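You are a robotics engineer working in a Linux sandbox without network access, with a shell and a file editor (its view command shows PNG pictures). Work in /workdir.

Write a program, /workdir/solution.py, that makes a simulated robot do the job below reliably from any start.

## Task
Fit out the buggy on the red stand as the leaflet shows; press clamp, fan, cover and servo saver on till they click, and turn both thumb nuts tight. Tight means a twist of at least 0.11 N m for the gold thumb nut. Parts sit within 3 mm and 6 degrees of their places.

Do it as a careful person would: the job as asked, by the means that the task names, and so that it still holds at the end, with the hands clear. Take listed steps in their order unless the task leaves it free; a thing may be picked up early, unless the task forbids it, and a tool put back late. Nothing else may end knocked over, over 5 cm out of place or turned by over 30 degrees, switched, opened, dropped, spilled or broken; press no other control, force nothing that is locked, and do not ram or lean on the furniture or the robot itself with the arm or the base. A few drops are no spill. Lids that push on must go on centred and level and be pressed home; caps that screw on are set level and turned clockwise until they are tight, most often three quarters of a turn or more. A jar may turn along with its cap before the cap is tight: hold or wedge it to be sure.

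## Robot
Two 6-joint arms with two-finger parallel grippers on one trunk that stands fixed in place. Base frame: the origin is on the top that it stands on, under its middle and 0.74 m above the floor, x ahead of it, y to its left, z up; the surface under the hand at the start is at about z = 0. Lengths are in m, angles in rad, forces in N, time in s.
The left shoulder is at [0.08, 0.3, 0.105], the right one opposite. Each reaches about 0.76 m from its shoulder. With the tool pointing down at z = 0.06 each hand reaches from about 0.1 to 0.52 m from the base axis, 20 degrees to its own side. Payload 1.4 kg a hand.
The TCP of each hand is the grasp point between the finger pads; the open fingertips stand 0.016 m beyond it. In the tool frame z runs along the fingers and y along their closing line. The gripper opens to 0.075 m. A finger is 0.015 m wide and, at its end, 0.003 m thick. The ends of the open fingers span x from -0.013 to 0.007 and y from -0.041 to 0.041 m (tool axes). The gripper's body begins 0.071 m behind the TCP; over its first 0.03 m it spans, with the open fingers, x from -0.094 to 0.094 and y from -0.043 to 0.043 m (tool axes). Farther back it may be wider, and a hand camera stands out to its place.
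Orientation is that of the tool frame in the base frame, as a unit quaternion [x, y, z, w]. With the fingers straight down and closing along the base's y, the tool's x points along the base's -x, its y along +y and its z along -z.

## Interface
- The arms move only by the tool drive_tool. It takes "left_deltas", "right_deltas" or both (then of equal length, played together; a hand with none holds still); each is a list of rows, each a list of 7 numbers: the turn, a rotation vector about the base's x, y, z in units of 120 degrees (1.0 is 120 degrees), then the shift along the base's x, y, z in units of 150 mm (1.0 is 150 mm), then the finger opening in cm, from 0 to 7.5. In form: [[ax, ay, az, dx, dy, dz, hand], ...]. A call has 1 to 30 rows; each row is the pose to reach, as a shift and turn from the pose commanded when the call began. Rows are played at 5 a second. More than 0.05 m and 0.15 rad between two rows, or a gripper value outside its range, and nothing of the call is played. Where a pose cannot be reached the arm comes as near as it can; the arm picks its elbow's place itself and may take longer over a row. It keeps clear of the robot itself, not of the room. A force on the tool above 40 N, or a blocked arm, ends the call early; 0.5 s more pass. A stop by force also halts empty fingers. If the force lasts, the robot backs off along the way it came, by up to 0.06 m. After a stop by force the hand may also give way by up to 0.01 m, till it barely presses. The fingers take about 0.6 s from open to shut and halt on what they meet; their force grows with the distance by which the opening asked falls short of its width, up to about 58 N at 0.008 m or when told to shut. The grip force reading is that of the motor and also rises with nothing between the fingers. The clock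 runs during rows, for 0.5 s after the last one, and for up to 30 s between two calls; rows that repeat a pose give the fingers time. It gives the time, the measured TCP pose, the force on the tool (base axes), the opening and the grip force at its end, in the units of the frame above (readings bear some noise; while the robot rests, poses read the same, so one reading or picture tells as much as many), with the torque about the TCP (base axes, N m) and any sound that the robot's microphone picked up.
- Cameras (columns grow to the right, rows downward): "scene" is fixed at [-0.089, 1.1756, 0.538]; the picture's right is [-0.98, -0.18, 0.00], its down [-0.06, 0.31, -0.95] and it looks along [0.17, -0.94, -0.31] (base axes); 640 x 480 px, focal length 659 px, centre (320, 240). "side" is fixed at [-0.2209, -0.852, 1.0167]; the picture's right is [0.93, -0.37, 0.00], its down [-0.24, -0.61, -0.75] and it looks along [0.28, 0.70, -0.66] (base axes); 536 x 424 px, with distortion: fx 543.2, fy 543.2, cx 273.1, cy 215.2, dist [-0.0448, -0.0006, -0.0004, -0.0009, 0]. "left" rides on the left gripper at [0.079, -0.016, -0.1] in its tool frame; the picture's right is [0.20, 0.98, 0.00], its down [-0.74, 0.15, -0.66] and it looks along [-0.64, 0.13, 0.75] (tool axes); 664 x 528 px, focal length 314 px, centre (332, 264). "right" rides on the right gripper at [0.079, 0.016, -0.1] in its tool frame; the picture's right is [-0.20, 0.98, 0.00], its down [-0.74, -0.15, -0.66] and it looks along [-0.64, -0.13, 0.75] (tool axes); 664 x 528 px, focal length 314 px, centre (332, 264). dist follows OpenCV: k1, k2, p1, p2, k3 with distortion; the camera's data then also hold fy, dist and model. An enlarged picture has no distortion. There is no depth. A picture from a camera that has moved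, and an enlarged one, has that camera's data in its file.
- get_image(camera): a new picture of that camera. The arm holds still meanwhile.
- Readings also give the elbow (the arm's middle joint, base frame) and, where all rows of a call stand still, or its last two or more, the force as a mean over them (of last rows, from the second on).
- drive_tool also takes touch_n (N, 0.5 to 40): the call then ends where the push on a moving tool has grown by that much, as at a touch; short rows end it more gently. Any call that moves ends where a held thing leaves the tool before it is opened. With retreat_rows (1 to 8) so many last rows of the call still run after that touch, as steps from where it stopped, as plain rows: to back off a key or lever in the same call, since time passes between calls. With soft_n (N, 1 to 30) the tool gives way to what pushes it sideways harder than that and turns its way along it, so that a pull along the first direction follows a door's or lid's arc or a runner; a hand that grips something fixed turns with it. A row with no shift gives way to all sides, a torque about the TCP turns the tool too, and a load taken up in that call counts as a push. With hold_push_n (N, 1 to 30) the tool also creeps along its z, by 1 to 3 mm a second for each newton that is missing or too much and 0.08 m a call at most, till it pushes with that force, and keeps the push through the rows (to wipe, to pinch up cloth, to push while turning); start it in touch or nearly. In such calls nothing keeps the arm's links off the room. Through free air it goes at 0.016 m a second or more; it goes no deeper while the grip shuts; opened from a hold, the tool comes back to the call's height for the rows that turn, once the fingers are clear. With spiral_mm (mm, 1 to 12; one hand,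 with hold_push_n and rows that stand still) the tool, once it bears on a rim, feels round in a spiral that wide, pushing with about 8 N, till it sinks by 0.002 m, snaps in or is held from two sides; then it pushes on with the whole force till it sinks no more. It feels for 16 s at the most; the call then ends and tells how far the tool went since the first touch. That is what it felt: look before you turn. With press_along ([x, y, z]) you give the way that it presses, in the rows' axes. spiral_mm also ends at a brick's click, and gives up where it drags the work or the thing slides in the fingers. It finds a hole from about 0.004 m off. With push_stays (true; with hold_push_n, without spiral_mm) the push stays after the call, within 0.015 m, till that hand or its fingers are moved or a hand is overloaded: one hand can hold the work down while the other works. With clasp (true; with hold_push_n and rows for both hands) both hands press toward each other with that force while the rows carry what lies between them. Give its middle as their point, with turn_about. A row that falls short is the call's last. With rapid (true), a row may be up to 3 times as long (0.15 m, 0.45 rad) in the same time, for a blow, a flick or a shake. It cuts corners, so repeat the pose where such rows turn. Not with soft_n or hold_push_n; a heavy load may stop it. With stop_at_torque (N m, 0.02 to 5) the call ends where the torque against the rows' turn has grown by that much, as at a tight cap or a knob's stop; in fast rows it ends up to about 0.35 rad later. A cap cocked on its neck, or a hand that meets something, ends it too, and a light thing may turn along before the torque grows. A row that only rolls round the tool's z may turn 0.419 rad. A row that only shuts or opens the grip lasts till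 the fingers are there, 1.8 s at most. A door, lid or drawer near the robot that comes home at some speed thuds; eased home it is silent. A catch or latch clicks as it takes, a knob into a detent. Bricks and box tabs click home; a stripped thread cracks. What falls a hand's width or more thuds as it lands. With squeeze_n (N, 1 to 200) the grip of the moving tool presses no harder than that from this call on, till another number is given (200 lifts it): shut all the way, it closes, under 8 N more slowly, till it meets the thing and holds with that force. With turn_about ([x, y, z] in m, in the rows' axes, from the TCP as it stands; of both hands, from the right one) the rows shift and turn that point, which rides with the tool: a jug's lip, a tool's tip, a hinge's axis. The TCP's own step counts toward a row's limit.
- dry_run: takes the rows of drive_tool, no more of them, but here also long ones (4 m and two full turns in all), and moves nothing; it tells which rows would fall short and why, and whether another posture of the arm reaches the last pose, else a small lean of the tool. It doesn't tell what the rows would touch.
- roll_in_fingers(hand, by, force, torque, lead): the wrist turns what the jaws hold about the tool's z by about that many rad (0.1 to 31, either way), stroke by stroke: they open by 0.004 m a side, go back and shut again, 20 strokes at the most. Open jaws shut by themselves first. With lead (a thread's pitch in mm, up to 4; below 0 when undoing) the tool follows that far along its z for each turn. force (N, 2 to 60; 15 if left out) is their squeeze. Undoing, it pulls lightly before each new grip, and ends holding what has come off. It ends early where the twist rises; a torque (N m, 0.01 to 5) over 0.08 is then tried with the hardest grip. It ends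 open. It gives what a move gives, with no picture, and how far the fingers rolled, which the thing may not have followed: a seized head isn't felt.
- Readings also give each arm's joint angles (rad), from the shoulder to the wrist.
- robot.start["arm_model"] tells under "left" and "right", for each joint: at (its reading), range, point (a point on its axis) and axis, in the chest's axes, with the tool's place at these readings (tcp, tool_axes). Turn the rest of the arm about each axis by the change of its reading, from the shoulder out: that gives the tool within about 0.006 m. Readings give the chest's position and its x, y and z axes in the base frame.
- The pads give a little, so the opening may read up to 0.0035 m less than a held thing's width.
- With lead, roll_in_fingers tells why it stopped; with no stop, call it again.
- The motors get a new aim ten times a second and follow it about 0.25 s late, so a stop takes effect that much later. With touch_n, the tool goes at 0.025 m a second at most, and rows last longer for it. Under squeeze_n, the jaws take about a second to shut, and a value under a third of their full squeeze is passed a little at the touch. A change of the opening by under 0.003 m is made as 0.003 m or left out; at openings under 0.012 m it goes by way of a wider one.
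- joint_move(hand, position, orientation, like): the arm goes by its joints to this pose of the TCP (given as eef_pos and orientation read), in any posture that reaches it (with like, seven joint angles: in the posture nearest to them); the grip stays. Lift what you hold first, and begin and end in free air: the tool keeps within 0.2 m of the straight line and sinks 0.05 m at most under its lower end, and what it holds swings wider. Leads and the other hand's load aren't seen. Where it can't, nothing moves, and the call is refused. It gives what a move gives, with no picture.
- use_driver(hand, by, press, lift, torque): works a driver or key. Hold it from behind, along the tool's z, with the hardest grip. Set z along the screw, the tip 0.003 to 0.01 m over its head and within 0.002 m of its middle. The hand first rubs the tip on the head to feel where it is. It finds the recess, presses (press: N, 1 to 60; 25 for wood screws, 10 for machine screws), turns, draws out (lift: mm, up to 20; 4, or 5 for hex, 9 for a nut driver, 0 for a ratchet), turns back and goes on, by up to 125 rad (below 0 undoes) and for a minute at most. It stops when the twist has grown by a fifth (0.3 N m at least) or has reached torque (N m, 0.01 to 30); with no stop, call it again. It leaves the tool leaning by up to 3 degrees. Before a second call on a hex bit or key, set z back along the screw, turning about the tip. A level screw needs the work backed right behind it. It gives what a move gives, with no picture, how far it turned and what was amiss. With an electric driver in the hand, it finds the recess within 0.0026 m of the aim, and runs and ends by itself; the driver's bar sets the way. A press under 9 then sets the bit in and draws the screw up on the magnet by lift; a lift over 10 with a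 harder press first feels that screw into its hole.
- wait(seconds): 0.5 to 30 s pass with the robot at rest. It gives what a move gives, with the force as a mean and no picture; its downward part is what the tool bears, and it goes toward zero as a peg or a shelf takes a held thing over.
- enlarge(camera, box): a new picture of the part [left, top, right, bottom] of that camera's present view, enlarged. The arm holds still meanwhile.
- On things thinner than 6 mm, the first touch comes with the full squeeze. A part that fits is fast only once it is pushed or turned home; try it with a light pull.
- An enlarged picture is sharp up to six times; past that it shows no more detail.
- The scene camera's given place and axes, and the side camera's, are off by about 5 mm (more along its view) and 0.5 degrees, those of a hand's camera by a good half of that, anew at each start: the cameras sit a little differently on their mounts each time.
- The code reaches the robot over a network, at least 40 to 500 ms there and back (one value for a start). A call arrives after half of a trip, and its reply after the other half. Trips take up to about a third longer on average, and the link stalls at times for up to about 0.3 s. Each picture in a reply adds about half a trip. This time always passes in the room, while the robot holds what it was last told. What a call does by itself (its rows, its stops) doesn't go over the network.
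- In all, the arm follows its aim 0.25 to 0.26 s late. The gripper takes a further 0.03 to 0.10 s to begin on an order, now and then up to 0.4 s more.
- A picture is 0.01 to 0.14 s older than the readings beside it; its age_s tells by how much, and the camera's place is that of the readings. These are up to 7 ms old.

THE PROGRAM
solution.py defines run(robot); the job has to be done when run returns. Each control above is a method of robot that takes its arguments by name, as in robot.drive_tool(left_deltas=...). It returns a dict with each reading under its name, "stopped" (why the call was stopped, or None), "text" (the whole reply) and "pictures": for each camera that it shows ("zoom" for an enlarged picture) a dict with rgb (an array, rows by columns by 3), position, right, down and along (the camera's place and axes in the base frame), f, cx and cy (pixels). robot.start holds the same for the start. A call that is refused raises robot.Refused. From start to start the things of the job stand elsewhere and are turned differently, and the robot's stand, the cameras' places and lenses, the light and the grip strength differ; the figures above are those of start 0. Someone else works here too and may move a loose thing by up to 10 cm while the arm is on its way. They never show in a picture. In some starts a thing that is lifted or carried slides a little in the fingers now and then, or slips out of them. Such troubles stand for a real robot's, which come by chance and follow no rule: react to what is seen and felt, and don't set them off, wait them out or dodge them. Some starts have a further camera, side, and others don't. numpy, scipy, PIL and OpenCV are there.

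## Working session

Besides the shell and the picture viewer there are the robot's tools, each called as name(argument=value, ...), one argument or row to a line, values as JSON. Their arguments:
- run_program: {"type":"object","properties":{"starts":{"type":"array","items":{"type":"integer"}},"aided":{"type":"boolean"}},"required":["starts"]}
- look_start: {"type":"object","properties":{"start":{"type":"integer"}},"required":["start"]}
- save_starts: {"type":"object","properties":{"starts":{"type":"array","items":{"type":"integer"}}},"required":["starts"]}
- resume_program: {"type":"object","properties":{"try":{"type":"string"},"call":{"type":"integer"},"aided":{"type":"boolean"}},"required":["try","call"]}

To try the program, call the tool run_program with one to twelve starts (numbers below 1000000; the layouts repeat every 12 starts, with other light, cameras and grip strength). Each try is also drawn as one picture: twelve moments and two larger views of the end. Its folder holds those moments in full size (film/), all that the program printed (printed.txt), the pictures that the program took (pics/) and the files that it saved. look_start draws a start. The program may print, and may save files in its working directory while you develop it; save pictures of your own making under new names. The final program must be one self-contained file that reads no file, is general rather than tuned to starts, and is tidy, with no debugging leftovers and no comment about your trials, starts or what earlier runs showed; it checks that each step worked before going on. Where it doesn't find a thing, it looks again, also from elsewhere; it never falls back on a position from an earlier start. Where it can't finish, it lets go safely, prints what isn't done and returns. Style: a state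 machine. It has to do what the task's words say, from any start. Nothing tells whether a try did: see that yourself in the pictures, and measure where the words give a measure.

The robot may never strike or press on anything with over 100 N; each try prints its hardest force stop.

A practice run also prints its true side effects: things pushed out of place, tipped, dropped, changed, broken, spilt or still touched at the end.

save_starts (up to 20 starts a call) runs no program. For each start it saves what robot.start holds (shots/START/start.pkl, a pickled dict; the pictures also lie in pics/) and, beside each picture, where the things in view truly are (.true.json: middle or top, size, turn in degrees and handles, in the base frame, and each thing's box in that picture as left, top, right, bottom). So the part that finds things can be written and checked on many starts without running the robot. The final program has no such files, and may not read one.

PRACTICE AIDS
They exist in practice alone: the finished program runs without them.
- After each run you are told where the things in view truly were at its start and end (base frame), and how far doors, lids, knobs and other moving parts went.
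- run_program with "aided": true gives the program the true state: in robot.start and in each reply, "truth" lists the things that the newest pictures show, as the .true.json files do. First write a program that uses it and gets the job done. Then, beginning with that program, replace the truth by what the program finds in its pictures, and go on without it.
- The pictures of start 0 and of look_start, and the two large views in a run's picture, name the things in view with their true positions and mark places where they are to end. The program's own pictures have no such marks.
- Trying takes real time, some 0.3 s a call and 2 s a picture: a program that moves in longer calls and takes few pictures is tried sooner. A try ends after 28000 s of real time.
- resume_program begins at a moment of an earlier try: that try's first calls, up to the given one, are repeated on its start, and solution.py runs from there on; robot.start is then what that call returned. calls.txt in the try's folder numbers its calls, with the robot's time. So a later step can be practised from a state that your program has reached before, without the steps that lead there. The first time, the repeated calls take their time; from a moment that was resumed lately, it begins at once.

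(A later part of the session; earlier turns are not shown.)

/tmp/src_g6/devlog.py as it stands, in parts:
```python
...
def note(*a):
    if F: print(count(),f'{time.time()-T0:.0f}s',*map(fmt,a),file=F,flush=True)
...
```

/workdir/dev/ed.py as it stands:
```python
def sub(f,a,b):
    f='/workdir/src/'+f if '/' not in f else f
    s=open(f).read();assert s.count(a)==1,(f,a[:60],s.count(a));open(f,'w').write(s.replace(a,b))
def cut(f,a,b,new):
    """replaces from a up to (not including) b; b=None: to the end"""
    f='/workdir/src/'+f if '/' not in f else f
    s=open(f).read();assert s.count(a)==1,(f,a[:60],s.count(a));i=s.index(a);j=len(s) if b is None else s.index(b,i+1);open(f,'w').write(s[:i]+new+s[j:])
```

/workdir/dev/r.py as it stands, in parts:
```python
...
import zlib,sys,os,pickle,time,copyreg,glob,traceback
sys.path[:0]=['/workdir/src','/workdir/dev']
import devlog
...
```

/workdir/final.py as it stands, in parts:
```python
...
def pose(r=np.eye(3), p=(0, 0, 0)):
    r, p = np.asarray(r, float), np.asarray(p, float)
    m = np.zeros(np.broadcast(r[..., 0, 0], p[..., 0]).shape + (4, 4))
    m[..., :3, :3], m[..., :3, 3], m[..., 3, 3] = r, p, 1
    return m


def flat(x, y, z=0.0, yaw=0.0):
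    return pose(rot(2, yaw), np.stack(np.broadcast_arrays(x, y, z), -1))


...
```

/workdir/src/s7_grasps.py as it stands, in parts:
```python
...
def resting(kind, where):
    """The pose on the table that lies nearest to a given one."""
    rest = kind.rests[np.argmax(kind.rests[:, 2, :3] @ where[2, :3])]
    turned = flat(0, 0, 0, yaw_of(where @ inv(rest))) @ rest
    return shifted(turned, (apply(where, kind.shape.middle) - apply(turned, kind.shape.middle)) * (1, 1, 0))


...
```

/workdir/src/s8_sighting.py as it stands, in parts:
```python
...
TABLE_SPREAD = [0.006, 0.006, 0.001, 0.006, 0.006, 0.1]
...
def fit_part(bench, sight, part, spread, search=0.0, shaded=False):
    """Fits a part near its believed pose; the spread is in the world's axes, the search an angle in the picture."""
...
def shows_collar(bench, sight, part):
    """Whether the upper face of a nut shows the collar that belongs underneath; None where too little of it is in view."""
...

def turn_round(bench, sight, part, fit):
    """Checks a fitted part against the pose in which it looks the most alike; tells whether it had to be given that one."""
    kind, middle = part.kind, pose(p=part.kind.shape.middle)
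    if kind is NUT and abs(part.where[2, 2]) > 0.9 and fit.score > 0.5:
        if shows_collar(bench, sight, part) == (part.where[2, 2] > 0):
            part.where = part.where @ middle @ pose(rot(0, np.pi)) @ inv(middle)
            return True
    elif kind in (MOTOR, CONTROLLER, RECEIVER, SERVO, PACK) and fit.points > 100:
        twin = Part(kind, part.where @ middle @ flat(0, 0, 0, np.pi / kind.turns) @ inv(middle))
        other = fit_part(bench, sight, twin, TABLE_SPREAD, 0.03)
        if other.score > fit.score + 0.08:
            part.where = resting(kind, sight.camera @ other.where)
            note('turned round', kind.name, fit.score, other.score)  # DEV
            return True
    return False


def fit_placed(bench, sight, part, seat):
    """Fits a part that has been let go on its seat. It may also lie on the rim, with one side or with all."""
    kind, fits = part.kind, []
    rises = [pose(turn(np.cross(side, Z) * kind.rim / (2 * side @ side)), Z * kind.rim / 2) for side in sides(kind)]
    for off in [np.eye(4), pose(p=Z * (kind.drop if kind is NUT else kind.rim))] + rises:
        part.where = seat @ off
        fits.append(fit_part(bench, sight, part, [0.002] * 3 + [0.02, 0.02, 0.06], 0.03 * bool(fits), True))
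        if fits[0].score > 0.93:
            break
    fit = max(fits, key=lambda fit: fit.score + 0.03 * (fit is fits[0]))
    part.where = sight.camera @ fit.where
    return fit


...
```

```bash
cd /workdir && python - <<'EOF'
import sys;sys.path.insert(0,'/workdir/dev')
from ed import *
cut('s8_sighting.py','def turn_round(','def fit_placed(','''def turn_round(bench, sight, part, fit):
    """Checks a fitted part against the pose in which it looks the most alike; tells whether it had to be given that one."""
    kind, where, middle = part.kind, part.where, pose(p=part.kind.shape.middle)
    if kind is NUT and abs(where[2, 2]) > 0.9 and fit.score > 0.5:
        if shows_collar(bench, sight, part) == (where[2, 2] > 0):
            part.where = where @ middle @ pose(rot(0, np.pi)) @ inv(middle)
    elif kind in (MOTOR, CONTROLLER, RECEIVER, SERVO, PACK) and fit.points > 100:
        part.where = where @ middle @ flat(0, 0, 0, np.pi / kind.turns) @ inv(middle)
        other = fit_part(bench, sight, part, TABLE_SPREAD, 0.03)
        better = other.score > fit.score + 0.08 and other.points > 0.7 * fit.points
        part.where = resting(kind, sight.camera @ other.where) if better else where
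    part.where is where or note('turned round', kind.name, fit.score)  # DEV
    return part.where is not where


''')
EOF
grep -n "turned round" runs/048_start*/out.txt | grep -v pack; grep -v "cand\|buggy \|explore\|guess\|^[0-9]* [0-9]*s part [^m]" runs/048_start100/out.txt | sed -n '/CHECKPOINT choose 0/,$p' | cut -c1-170 | awk 'NR>12' | head -120
```

```text
runs/048_start100/out.txt:595:346 963s turned round motor 0.24 0.34
runs/048_start100/out.txt:1308:459 1468s turned round motor 0.41 0.5
runs/048_start100/out.txt:2114:626 1915s turned round motor 0.33 0.49
runs/048_start100/out.txt:4120:1033 2550s turned round motor 0.29 0.4
runs/048_start99/out.txt:187:121 574s turned round speed controller 0.46 0.66
151 595s MOVE motor right 0.53 0 > 1.78 0 seat 0 tip [0 0 13.0] w 36.0
153 599s part motor 0.69 564 [-0.68 1.17 0.59] [-0.14 -0.07 0.4]
153 599s part motor 0.17 313 [2.48 -5.0 -0.23] [-0.02 -0.01 1.57]
153 599s    truth motor at [197.0 -230.0 18.0] yaw 120.0 tilt 0 | error [1.09 1.43 0.57] 0.63
159 602s grip [0.27 0.12 -0.64] 35.2 36.0 53.1 [1.2 -0.1 -1.5]
160 602s lifted 35.2 [0.3 1.3 -2.6] [-0.03 -0.18 -2.29]
161 603s lifted 35.2 [3.5 1 -2.1] [-2.5 -0.29 -0.93]
162 603s lifted 35.2 [1.3 0.5 -2.1] [-1.52 -1.63 -3.3]
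163 604s lifted 35.2 [2.4 1 -1.6] [-0.52 0.51 -3.0]
164 604s CHECKPOINT seat 0
167 617s load motor 0.95 467 [3.0 0.23 -1] [0.06 0.13 0.5]
170 620s load motor 0.94 512 [0.06 0.02 -0.07] [0.07 0.03 0.01]
170 621s    truth motor at [33.0 -67.0 90.0] yaw 0 tilt 0 | error [0.41 0.18 -1.04] -0.06
176 626s behind [-3.3 1.09 14.9 0.06 0.01 -0.09] [2.3 0.9 -1.1]
177 627s along [2.48 0.44 15.3 0.25 -0.69 -0.29] [-4.1 -1.7 -3.4]
178 629s along [2.17 0.72 6.7 0.46 -0.61 -0.18] [-2 -1.1 2.3]
179 630s laid [0.08 1.07 6.4 0.49 -0.06 -0.01] [-2.5 -2.3 -2]
180 631s pull [-0.07 1.33 8.8 0.04 -0.17 0.18] [-3.1 -1.5 -2.3]
183 634s load motor 0.94 509 [0.01 -0.02 -0.02] [0.03 -0.02 -0]
183 634s    truth motor at [33.0 -67.0 96.0] yaw 0 tilt 0 | error [0.57 0.07 -1.16] -0.03
188 639s behind [-2.96 0.75 15.5 0.13 -0.1 -0.06] [-0.4 1 -0.2]
189 640s along [2.85 0.07 14.8 0.03 -0.6 0.01] [-3.1 -1.2 -2.4]
190 643s along [2.96 0.79 6.9 0.39 -0.5 -0.07] [-0.9 1.5 5.1]
191 644s laid [-0.24 2.31 6.1 0.39 -0.24 0.23] [0.6 0.6 1]
192 645s pull [1.37 -0.15 8.4 0.09 -0.06 -0.07] [-1.7 -1.2 -2.1]
195 648s load motor 0.94 506 [0.02 -0.02 -0.03] [0.02 0.02 -0.01]
195 648s    truth motor at [34.0 -67.0 94.0] yaw 0 tilt 0 | error [-0.02 -0.62 -0.43] -0.26
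200 653s behind [-2.34 -0.17 13.4 0.19 0.02 0.05] [-0.8 -1.9 -2.4]
201 654s along [2.69 -0.82 14.7 0.05 -0.27 0.02] [-3.3 -2.4 -3.2]
202 656s along [1.88 0.51 7.1 0.1 -0.19 -0.08] [0.1 1.5 4.3]
203 657s laid [-0.69 0.98 6.2 0.32 0.26 0.13] [0.9 1.2 3.4]
204 658s pull [-0.33 0.46 6.5 -0.07 -0.02 0.11] [-1.7 -0.7 -2.6]
207 661s load motor 0.95 503 [-0.02 -0.01 0.06] [0.04 -0.01 -0.07]
207 662s    truth motor at [33.0 -68.0 94.0] yaw 0 tilt 0 | error [0.26 0.21 -0.96] -0.06
207 662s TROUBLE the motor does not go into its place
207 665s aside 0 [-150.0 -35.0 0]
209 670s load motor 0.86 521 [-0.03 -0.04 -0.05] [0.04 -0.04 -0.01]
209 670s share [0 0 0 0 0]
214 674s put down [-0.68 -0.2 -0.71 -0.17 0.08 0.06] [0 0.6 3.7]
218 676s CHECKPOINT choose 0
218 683s MOVE motor right 0 0 > 3.8 0 seat 0 tip [0 0 13.0] w 36.0
220 686s part motor 0.64 582 [-1.15 -0.66 -0.37] [0 0.15 0.09]
220 687s part motor 0.21 328 [5.9 0.01 0.14] [0 -0 -0.14]
220 687s    truth motor at [-146.0 -37.0 18.0] yaw 0 tilt 0 | error [-1.16 1.21 -0.39] 0.15
228 695s grip [-0.77 -1.67 1] 35.2 36.0 52.9 [-0.2 1.9 0.4]
229 696s lifted 35.2 [-0.3 -0.5 -3.6] [-0.07 0.2 -1.03]
230 697s lifted 35.2 [-0.3 -2.3 -3.7] [0.3 -0.31 -1.38]
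231 697s CHECKPOINT seat 0
233 701s load motor 0.86 465 [-3.2 0.09 0.52] [-0.1 -3.6 -0.3]
236 705s load motor 0.85 506 [-0.04 0.13 0.03] [-0.08 -0.05 -0.03]
236 706s    truth motor at [31.0 -66.0 93.0] yaw -1 tilt 4 | error [0.1 -0.06 -1.46] 0.9
245 714s behind [-4.5 -1.21 13.3 -0.1 0.31 0.14] [2.4 1.9 -0.8]
246 715s along [3.2 -0.63 15.1 0.2 -0.83 0.14] [-4.7 -2.4 -2.7]
247 717s along [2.67 -0.07 6.1 0.41 -0.65 -0.05] [0 1.3 3.8]
248 718s laid [-1.96 -0.74 5.4 0.05 0.18 0.05] [0.3 -0.5 -1.4]
249 720s pull [-0.7 -0.46 4.9 -0.05 0.19 -0.03] [-1.3 -0.6 -3.6]
252 723s load motor 0.85 511 [-0.05 0.01 0.03] [-0.09 -0.06 0.04]
252 724s    truth motor at [32.0 -69.0 95.0] yaw -1 tilt 3 | error [-0.09 -0.01 -1.22] 0.82
257 729s behind [-3.6 -0.27 15.0 0.02 0.1 0.09] [0.5 0.3 -1.6]
258 730s along [3.5 -0.26 15.2 0.05 -0.73 0.22] [-1.8 0.2 -0.8]
259 733s along [2.65 0.34 6.0 0.23 -0.51 0.04] [-0.2 -0.5 0.9]
260 734s laid [-1.79 1.15 4.6 0.19 0.21 -0.09] [0.8 0.4 2.2]
265 739s part motor 0.75 505 [-2.91 -0.87 1.43] [-0.01 3.1 -0.95]
265 740s part motor 0.75 552 [-3.3 -0.77 -6.4] [0.04 1.27 -1.1]
265 740s part motor 0.97 500 [-5.3 -0.7 -1.04] [0.07 -0.17 -1.03]
265 741s part motor 0.45 572 [-0.06 -0.93 -2.39] [-0 0.55 -0.24]
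265 741s    truth motor at [31.0 -69.0 66.0] yaw -1 tilt 8 | error [-0.23 0.15 -0.84] -0.02
265 741s home? 7.9 8.8 [-5.3 -0.7] -1.02
268 747s part motor 0.59 582 [-1.54 -0.21 -0.12] [-0.11 1.82 -1.8]
268 748s part motor 0.75 598 [-3.9 -0.84 -5.7] [-0.08 3.4 -2.15]
268 748s part motor 0.94 533 [-5.4 -0.91 -0.44] [-0.02 0.15 -1.08]
268 749s part motor 0.41 673 [-0.61 -1.04 -0.84] [0.09 1.91 -3.8]
268 749s    truth motor at [31.0 -69.0 66.0] yaw -1 tilt 8 | error [-0.32 -0.04 -0.28] -0.09
268 749s home? 8.6 9.1 [-5.4 -0.91] -1.09
268 749s TROUBLE the motor has not gone home
271 753s part motor 0.91 519 [0.63 -0.31 -0.5] [0.01 -0.05 0.03]
271 753s    truth motor at [31.0 -69.0 66.0] yaw -1 tilt 8 | error [0.29 -0.34 -0.78] -0.05
277 758s grip [1.65 -0.32 -3.4] 34.9 36.0 52.9 [0.6 0.7 4.3]
278 759s pull [0.02 -0.16 4.4 0.05 0.07 -0.03] [-2.7 -1 -2.2]
279 759s lifted 34.9 [-1.3 -1.7 -3.1] [-0.64 -0.84 -3.2]
280 760s lifted 34.9 [-2.5 -1 -3.2] [-1.48 -0.21 -2.92]
281 761s lifted 34.9 [1.9 1 -1.1] [0.1 0.48 -1.26]
282 761s lifted 34.9 [-0.1 -0.4 -1.8] [4.5 2.64 -4.4]
283 762s lifted 34.9 [1.3 0.2 -1.6] [17.5 17.0 -7.5]
287 766s TROUBLE the motor catches on something
291 771s part motor 0.46 96 [2.49 -0.11 0.05] [-0.01 -0.01 0.15]
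291 772s part motor 0.29 26 [-0.18 2.7 0.1] [-0 -0.01 5.7]
291 772s part motor 0.16 25 [3.2 0.76 0.12] [-0 -0 4.6]
291 773s part motor 0.55 36 [3.9 0.76 0.09] [0 -0 -9.3]
291 774s part motor 0.43 90 [0.6 2.47 0.08] [0 -0.01 4.9]
291 774s identified 0.28 motor
292 775s CHECKPOINT choose 0
295 780s part motor 0.13 354 [2.06 -1.07 0.02] [0 -0.01 0.28]
295 781s part motor 0.19 302 [2.6 2.91 0.12] [-0 0.01 -3.7]
295 781s part motor 0.08 328 [2.64 -0.74 0.09] [0.01 0.01 -5.3]
295 781s part motor 0.16 319 [-1.48 -1.28 0] [0.01 -0.02 6.8]
295 781s part motor 0.12 202 [3.3 2.94 0.14] [0.01 0.01 -0.12]
295 782s part motor 0.06 188 [2.44 2.36 0.12] [-0.01 0.01 1.32]
295 782s part motor 0.12 187 [4.5 1.06 0.12] [0.01 -0.01 -0.47]
295 782s part motor 0.08 186 [2.77 3.7 0.1] [0.01 -0.02 0.44]
295 783s part motor 0.06 474 [2.47 3.3 0.1] [-0.01 -0 6.3]
295 783s identified 0.14 motor
295 783s missing ['motor']
305 809s part motor 0.08 519 [0.44 0.02 0.03] [0.06 0 0.35]
305 809s part motor 0.08 523 [0 1.57 -0.02] [0.06 0.01 0.52]
305 810s part motor 0.07 516 [0.91 3.6 0.04] [0.05 0 -0.15]
305 810s part motor 0.18 543 [0.89 2.22 0.07] [-0 -0.01 1.81]
305 810s part motor 0.1 518 [-3.8 1.95 -0.07] [0.07 0.02 0.17]
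305 811s part motor 0.08 510 [0.75 2.57 0.04] [0.06 0.01 -0.79]
305 811s part motor 0.32 437 [-0.57 6.4 0.03] [-0 -0.02 8.3]
305 811s part motor 0.11 522 [-0.31 5.6 0] [0.05 0.01 -0.07]
305 812s part motor 0.04 456 [-2.13 1.7 -0.03] [0 -0 -8.8]
305 813s part motor 0.11 450 [-0.33 -3.5 -0.01] [0.01 0.01 14.5]
305 814s part motor 0.01 579 [-0.17 -0.36 -0.01] [-0 -0 0.29]
305 814s part motor 0.06 550 [-2.41 -3.8 -0.06] [0.03 -0.01 -0.6]
305 815s part motor 0.17 539 [7.1 0.02 0.12] [-0 -0 0.02]
305 815s identified 0.21 motor
308 823s part motor 0.32 359 [-1.71 4.7 -0.01] [0 -0.03 5.1]
308 824s part motor 0.07 439 [0.63 -2.19 -0.01] [0.01 0 0.4]
308 825s part motor 0.05 406 [0.52 0.4 0.03] [0.01 0 -0.08]
```

```bash
cd /workdir; cat solution.py; wc -l src/*
```

```text
import sys;sys.path.insert(0,'/workdir/dev')
from r import *
def run(robot): go_on(robot,limit=3300,troubles=10)
      0 src/__pycache__
     17 src/devlog.py
     31 src/devtruth.py
      7 src/head.txt
    291 src/s10_finder.py
    300 src/s11_job.py
    184 src/s1_geometry.py
    199 src/s2_shapes.py
    236 src/s3_models.py
    356 src/s4_vision.py
    204 src/s5_planning.py
    292 src/s6_arm.py
    599 src/s7_grasps.py
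    216 src/s8_sighting.py
    388 src/s9_handling.py
   3320 total
```

```bash
cd /workdir; cat src/s9_handling.py
```

```text
from s8_sighting import *  # DEV
from devtruth import versus, nut_truth  # DEV

# ----------------------------------------------------------------------------------------------------------------------
# Handwork
# ----------------------------------------------------------------------------------------------------------------------
NUT_TWIST = 0.13     # N m; the stop goes by what the twist has beyond the joints' friction
NUT_SQUEEZE = 40     # N; with this grip the fingers slip on the knurl before the thread can strip


class Lost(Trouble):
    """A part is not where it was believed to be."""


class Shoved(Trouble):
    """The buggy is not where it was believed to be."""


class Hand:
    """What an arm does with parts."""

    def __init__(self, bench, arm):
        self.bench, self.arm = bench, arm

    @property
    def where(self):
        """The pose of the part in the hand."""
        return self.arm.tool() @ self.arm.held

    def go(self, tool, gap=None):
        self.bench.travel(self.arm, self.arm.solve(tool)[0], gap)

    def carry(self, poses, step=0.012, force=None, point=None):
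        """Leads the part through some poses; at the last one it bears with a force on a point given in its own frame."""
        point = apply(poses[-1], np.zeros(3) if point is None else point)
        self.arm.glide([where @ inv(self.arm.held) for where in poses], step, None, force, point)

    def hover(self, where, tolerance=0.0006):
        self.carry([where])
        self.arm.settle(where @ inv(self.arm.held), tolerance)

    # Taking and leaving

    def look_again(self, part, where):
        """Has a last look at a part, and one more for as long as it is not quite where it was.

        The motor's flanks mirror the table, so less of its outline shows.
        """
        arm, part.where = self.arm, where
        for _ in range(3):
            sight, before = arm.look([zoom_on(arm, corners_round(part.kind, part.where))]), part.middle
            fit = fit_part(self.bench, sight, part, TABLE_SPREAD, 0.05)
            if fit.points < 40:
                return
            if fit.score < (0.23 if part.kind is MOTOR else 0.3):
                break
            part.where = sight.camera @ fit.where
            if part.middle[2] < 0.04 and turn_round(self.bench, sight, part, fit):
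                raise Lost(f'the {part.kind.name} lies another way round')
            if norm((part.where - where)[:3, 3]) > 0.02:
                break
            if norm(part.middle - before) < 0.006:
                return
        raise Lost(f'the {part.kind.name} is not where it was')

    def grab(self, part, hold):
        """Closes the fingers on a part."""
        arm, kind = self.arm, part.kind
        self.go(shifted(hold.tool, hold.open_way[-1]), hold.gap)
        self.look_again(part, hold.where)
        versus(part, part.where)  # DEV
        tool = part.where @ hold.grasp
        near = shifted(tool, unit(hold.open_way[0]) * min(0.01, norm(hold.open_way[0])))
        arm.glide([shifted(tool, offset) for offset in hold.open_way[::-1]] + [near])
        arm.settle(near, 0.001, 2)
        arm.glide([tool], 0.003)
        arm.settle(tool, 0.001, 2)
        miss = (inv(tool) @ arm.tool())[:3, 3]
        if norm(miss) > 0.005:
            note('miss', miss * 1000, arm.reading('force'))  # DEV
            raise Trouble(f'the fingers do not get round the {kind.name}')
        arm.set_grip(0)
        note('grip', miss * 1000, arm.gap * 1000, hold.width * 1000, arm.reading('gripper_force'), arm.reading('force'))  # DEV
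        if not self.grips(hold):
            self.leave(hold.gap, hold.open_way)
            raise Lost(f'the fingers did not close on the {kind.name} as they should')
        arm.load, arm.held = part, shifted(inv(hold.grasp), -miss * (1, 0, 1))

    def lift(self, hold):
        """Takes the part into free air, bit by bit. One that catches on something is put back."""
        arm, kind = self.arm, self.arm.load.kind
        way = pose(p=np.vstack([0 * Z, along(hold.loaded_way, 0.025)])) @ arm.tool()
        for count, tool in enumerate(way[1:]):
            arm.glide([tool], 0.008)
            note('lifted', self.arm.gap * 1000, self.arm.reading('force'), (self.arm.tool() - tool)[:3, 3] * 1000)  # DEV
            if norm((tool - arm.tool())[:3, 3] * (1, 1, 0.65)) > 0.01:
                arm.failures.append(way[0])
                arm.glide(list(way[count::-1]), 0.008)
                arm.load.where = resting(kind, self.where)
                self.leave(hold.gap, hold.open_way)
                raise Lost(f'the {kind.name} catches on something')
        if kind in (PACK, STRAP):
            self.check_load()

    def grips(self, hold):
        return abs(self.arm.gap + 0.0007 - hold.width) < 0.003

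    def check_load(self, sight=None):
        """Finds how the part sits in the fingers; tells whether it could be made out."""
        arm = self.arm
        if arm.gap < 0.003:
            raise Lost(f'the {arm.load.kind.name} has left the fingers')
        fit = fit_load(self.bench, sight or arm.look([zoom_on(arm, corners_round(arm.load.kind, self.where))]))
        if fit.score > 0.4:
            arm.held = arm.mount @ fit.where
        return fit.score > 0.5

    def has_slid(self, hold):
        slip = self.arm.held @ hold.grasp
        return norm(apply(slip, TIP) - TIP) > 0.007 or norm(turn_of(slip[:3, :3])) > 10 * DEG

    def hardships(self, poses, hold):
        """How hard it is to have the part in these poses, as it now sits in the fingers."""
        return hold_costs(self.bench.space(self.arm), poses @ inv(self.arm.held), hold.width)[0]

    def check_hold(self, hold, wary, sight=None):
        """Makes sure that the part sits in the fingers as planned or, if not wary, at least so that the hand has room."""
        seen, slid = self.check_load(sight), self.has_slid(hold)
        if (slid or not seen) if wary else slid and np.isinf(self.hardships(hold.tool @ inv(hold.grasp), hold)):
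            raise Trouble(f'the {self.arm.load.kind.name} does not sit well in the fingers')

    def leave(self, gap, way):
        """Opens the fingers and draws the hand back."""
        arm = self.arm
        arm.load = None
        arm.glide([arm.tool()])
        arm.set_grip(gap)
        tool = arm.tool()
        arm.glide([shifted(tool, offset) for offset in way], 0.008)

    def back_off(self):
        """Draws the hand, and what it holds, into free air."""
        arm, space = self.arm, self.bench.space(self.arm)
        if space.all(arm.q[None])[0] < 0.008:
            tool, load = arm.tool(), apply(arm.held, skin(arm.load.kind)) if arm.load else finger_cloud(arm.gap, FINGER_EDGES)
            way = way_out(space, tool, arm.gap, load)[1] or [unit(Z - tool[:3, 2]) * 0.03]
            arm.glide([shifted(tool, offset) for offset in way], 0.006)

    def let_go(self, gap):
        self.arm.load = None
        self.arm.set_grip(max(self.arm.gap, gap))
        self.back_off()

    def land(self, where, beyond=0.004):
        """Lowers the part to a pose and some way beyond; tells how far above that pose it comes to rest."""
        self.hover(shifted(where, Z * 0.003))
        self.carry([shifted(where, -Z * beyond)], 0.0015)
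        return (self.where - where)[2, 3]

    def put_down(self, hold):
        """Lays the part on the table. One that has slid in the fingers is levelled only as far as the hand has room for that."""
        part, shares = self.arm.load, np.linspace(0, 1, 5)
        self.go(shifted(hold.tool, hold.loaded_way[-1]))
        self.check_load()
        poses = between(hold.where, hold.tool @ self.arm.held, shares)
        poses = shifted(poses, -Z * apply(poses, part.kind.shape.corners)[..., 2].min(-1, keepdims=True))
        costs = np.max([self.hardships(shifted(poses, offset), hold) for offset in [0 * Z, *hold.loaded_way]], 0)
        where = poses[np.argmin(np.minimum(costs, 30 - 10 * shares) + 5 * shares)]
        note('share', np.round(costs, 1))  # DEV
        self.carry([shifted(where, offset) for offset in hold.loaded_way[::-1]])
        self.land(where)
        part.where = resting(part.kind, self.where)
        note('put down', *self.off(where))  # DEV
        self.leave(hold.gap, hold.open_way)

    # Raking

    def rake(self, sweep):
        """Pushes a part along with the strap, bit by bit for as long as it yields, and comes back the same way."""
        arm, part = self.arm, sweep.pushed
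        sight = arm.look([None, zoom_on(arm, corners_round(STRAP, self.where))])
        self.check_load(sight)
        if self.has_slid(sweep):
            raise Trouble('the strap has slid in the fingers')
        world = fit_buggy(self.bench, sight)
        start = sweep.where if world is None else world @ sweep.where
        way = [shifted(start, offset) for offset in sweep.loaded_way]
        self.carry(way[::-1], 0.008)
        self.hover(start, 0.001)
        for offset in along([sweep.shift], 0.025):
            self.carry([shifted(start, offset)], 0.006, unit(offset) * 0.5 * part.kind.weight, apply(inv(start), part.middle))
            note('raked', offset * 1000, *self.off(shifted(start, offset)))  # DEV
            if (shifted(start, offset) - self.where)[:3, 3] @ unit(offset) > 0.012:
                break
        part.where = shifted(part.where, unit(sweep.shift) * max((self.where - start)[:3, 3] @ unit(sweep.shift) - RAKE_GAP, 0))
        self.carry([start, *way], 0.01)

    # Seating

    def sight_seat(self, hold):
        """Looks at the part in the hand and at its seat; gives the seat as the arm has it."""
        arm, kind, seat = self.arm, self.arm.load.kind, hold.where
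        sight = arm.look([None, zoom_on(arm, np.vstack([corners_round(kind, where) for where in (seat, self.where)]))])
        self.check_hold(hold, False, sight)
        world = fit_buggy(self.bench, sight)
        if world is None:
            raise Shoved('the buggy is not where it was')
        arm.load.where = sight.tool @ arm.held
        versus(arm.load, arm.load.where)  # DEV
        for base in self.bench.parts:
            if base.kind.name == kind.base:
                fit = fit_part(self.bench, sight, base, [0.0005, 0.0005, 0.0003, 0.005, 0.005, 0.015])
                base.where = sight.camera @ fit.where if fit.score > 0.5 else base.where
                versus(base, base.where)  # DEV
                seat = base.where @ inv(base.seat) @ seat
        return world @ seat

    def approach(self, hold, wary):
        """Brings the part over its seat; gives the seat as the arm has it."""
        kind = self.arm.load.kind
        self.go(shifted(hold.tool, hold.loaded_way[-1]))
        self.check_hold(hold, wary)
        self.carry([shifted(hold.where, offset) for offset in hold.loaded_way[:0:-1] + [Z * (kind.entry + 0.007)]])
        seat = self.sight_seat(hold)
        self.hover(shifted(seat, Z * (kind.entry + 0.004)), 0.001)
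        return seat

    def seat(self, hold, wary):
        """Puts the part in its place and presses it on if it has to click; the fingers stay on it."""
        kind = self.arm.load.kind
        way_in = {MOTOR: self.lay_in, CLAMP: self.clip_on, SAVER: self.slip_on, STRAP: self.slip_on, NUT: self.slip_on}
        seat = self.approach(hold, wary)
        for _ in range(3):
            clicks = self.arm.link.clicks
            with contextlib.suppress(Stopped):
                if way_in.get(kind, self.slide_in)(seat) and (kind.button is None or self.press(clicks)):
                    return
            if self.arm.link.clicks > clicks and kind.button is not None or not self.comes_off():
                return
            self.carry([shifted(self.where, Z * 0.003), shifted(seat, Z * (kind.entry + 0.007))], 0.004)
            seat = self.sight_seat(hold)
        raise Trouble(f'the {kind.name} does not go into its place')

    def lay_in(self, seat):
        """Lowers the motor behind its front plate, and then along that plate past the stop at its rear, rear end first."""
        ahead, seat = seat[:3, 0], seat @ pose(turn(-Y * DEG))
        self.hover(shifted(seat, Z * (MOTOR.entry + 0.003) - ahead * 0.0025), 0.001)
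        self.carry([shifted(seat, Z * 0.014 - ahead * 0.0025)], 0.002)
        note('behind', *self.off(seat))  # DEV
        for height, down in ((0.014, 0), (MOTOR.drop, 1)):
            self.carry([shifted(seat, Z * height + ahead * 0.0015)], 0.0012, ahead * 1.4 - Z * down)
            note('along', *self.off(seat))  # DEV
        self.carry([shifted(seat, Z * MOTOR.drop + ahead * 0.0007)], 0.0012)
        note('laid', *self.off(seat))  # DEV
        return (self.where - seat)[2, 3] < MOTOR.drop + 0.0022

    def clip_on(self, seat):
        height = self.land(shifted(seat, Z * CLAMP.rim), 0.006)
        note('laid', *self.off(seat))  # DEV
        return height < 0.006

    def slip_on(self, seat):
        """Taps the part on its studs, each time where its holes are the most likely to meet them, till it sinks.

        The first tap is meant to miss. It tells how high the studs are, and so how far the camera was out along its view.
        Where the part sinks only a little, it is on the edge of a hole, and the next taps stay close by.
        """
        kind, tool = self.arm.load.kind, self.arm.tool()
        guesses = self.bench.random.standard_t(5, (700, 3)) * (0.0013, 0.0013, 0.004 * (kind is STRAP))
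        chances, bias = np.ones(len(guesses)), np.zeros(3)

        def nearness(aim):
            return np.exp(-(norm((guesses - aim) * (1, 1, 0.08 * (kind is STRAP))) / 0.0011) ** 2)

        view, neighbours = (tool @ self.arm.mount - seat)[:3, 3], nearness(guesses[:, None])
        rise = self.tap(seat, np.r_[unit(inv(seat)[:2, :3] @ tool[:3, 1]) * 0.0038, 0])[1]
        seat = shifted(seat, np.clip(rise, -0.0035, 0.0035) * np.r_[0.6 * view[:2] / view[2], 1])
        for _ in range(18):
            aim = guesses[(neighbours @ chances).argmax()] - bias
            tried, rise = self.tap(seat, aim)
            if rise > -0.0009:
                seat = shifted(seat, Z * 0.5 * rise)
                chances *= 1 - 0.75 * nearness(tried)
            elif self.sink(seat, max(kind.rim - 0.005, 0)) < 0.7 * kind.rim:
                return kind is not STRAP or self.sink(seat, 0) < 0.003
            else:
                chances *= 0.2 + nearness(tried) ** 0.4 * (1 - 0.7 * nearness(tried) ** 3)
            bias += 0.35 * (tried - aim - bias)
        return False

    def tap(self, seat, aim):
        """Sets the part on its studs at an (x, y, yaw); gives the one at which it rests, and how far above their tops."""
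        rim = self.arm.load.kind.rim
        top = seat @ flat(*aim[:2], rim, aim[2])
        above = shifted(top, Z * 0.003)
        self.carry([shifted(self.where, Z * max(0, (above - self.where)[2, 3])), above, top], 0.0015)
        note('tap', aim * 1000)  # DEV
        height = self.sink(seat, rim - 0.001)
        here = inv(seat) @ self.where
        return np.r_[here[:2, 3], yaw_of(here)], height - rim

    def sink(self, seat, height):
        """Pushes the part straight down toward a height over its seat; gives the height that it gets to."""
        here = inv(seat) @ self.where
        self.carry([seat @ flat(*here[:2, 3], height, yaw_of(here))] * 2, 0.002, -Z * 3.5)
        note('   sink', height * 1000, *self.off(seat))  # DEV
        return (self.where - seat)[2, 3]

    def off(self, seat):  # DEV
        return np.r_[(self.where - seat)[:3, 3] * 1000, turn_of((self.where @ inv(seat))[:3, :3]) / DEG], self.arm.reading('force')  # DEV

    def slide_in(self, seat):
        """Sets the part on the rim of its tray, dips one corner into it, slides that home and brings the rest down."""
        kind = self.arm.load.kind
        way = np.r_[np.sign(inv(seat)[:2, :3] @ self.arm.tool()[:3, 0] + 0.01 * np.array([1, -1])) * (kind.corner != 0), 0]
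        low = np.r_[kind.corner, 0] * way
        onward, push = seat[:3, :3] @ way, 1.8 + 0.4 * kind.weight
        start = shifted(seat, Z * kind.rim - onward * (0.0024 + 0.0002 * kind.weight))
        rim = self.land(start)
        note('rim', *self.off(seat))  # DEV
        angles = 0.0015 / np.clip(np.abs(kind.corner), 0.0143, 0.0344) * np.sign(low[:2])
        dip = pose(turn([-angles[1], angles[0], 0]))
        self.carry([shifted(start, Z * rim) @ dip], 0.003, -Z * 3, low)
        note('dip', *self.off(seat))  # DEV
        home = shifted(seat, onward * 0.0007 + Z * rim)
        self.carry([shifted(home, Z * kind.rim) @ dip], 0.001, onward * push - Z * 2, low)
        note('slid', *self.off(seat))  # DEV
        self.carry([shifted(home, Z * (kind.rim - 0.002)), home], 0.002, onward * push - Z * 4)
        note('level', *self.off(seat))  # DEV
        self.carry([shifted(seat, Z * rim)], 0.001, -Z * 4)
        note('down', *self.off(seat))  # DEV
        return kind.button is not None or (self.where - seat)[2, 3] - rim < 0.4 * kind.rim

    def press(self, clicks):
        """Pushes the part straight down, harder and harder; tells whether it has clicked."""
        where, button, link = self.where, self.arm.load.kind.button, self.arm.link
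        for force in range(9, 50, 6):
            if link.clicks > clicks or self.arm.reading('force')[2] > 28:
                break
            self.carry([where] * 2, 0.001, -Z * force, button * (1, 1, 0))
            note('press', force, *self.off(where))  # DEV
        self.carry([where] * 2, 0.001)
        return link.clicks > clicks

    def comes_off(self):
        """Tries the part with a pull that is too light to lift the buggy."""
        where = self.where
        self.carry([shifted(where, Z * 0.007)], 0.002)
        note('pull', *self.off(where))  # DEV
        if (self.where - where)[2, 3] > 0.0025:
            return True
        self.carry([where], 0.002)
        return False

    # Tightening

    def tighten(self, arc):
        """Turns a nut stroke by stroke, till the twist has ended two strokes on end."""
        arm, stops = self.arm, 0
        self.go(shifted(arc[0], Z * 0.035), NUT_GAP)
        world = fit_buggy(self.bench, arm.look([None, FAR_HALF]))
        arc = arc if world is None else world @ arc
        arm.glide([arc[0]], 0.008)
        for stroke in range(450 // len(arc)):
            arm.settle(arc[0], 0.001, 2)
            starting = stroke * len(arc) < 50
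            arm.set_grip(0, 12 if starting else NUT_SQUEEZE)
            if abs(arm.gap - 0.019) > 0.003:
                raise Lost('the thumb nut is not on its stud')
            stops = stops + 1 if self.meets_twist(arc, 2 * starting) else 0
            reached = apart(arc, arm.tool())[1].argmin()
            note('stroke', stroke, stops, reached, arm.reading('wrist_torque'), nut_truth(arc))  # DEV
            arm.set_grip(NUT_GAP)
            if stops == 2:
                break
            arm.follow(arm.solve(arc[reached::-1])[0])
        arm.glide([shifted(arm.tool(), Z * 0.04)], 0.008)
        return stops == 2

    def meets_twist(self, arc, push):
        way = self.arm.solve(arc[1:])[0]
        try:
            self.arm.follow(way, push=self.arm.bearing(way[len(way) // 2], -Z * push), stop_at_torque=NUT_TWIST)
        except Stopped as stop:
            if 'torque' not in str(stop):
                raise
            return True
        return False
```

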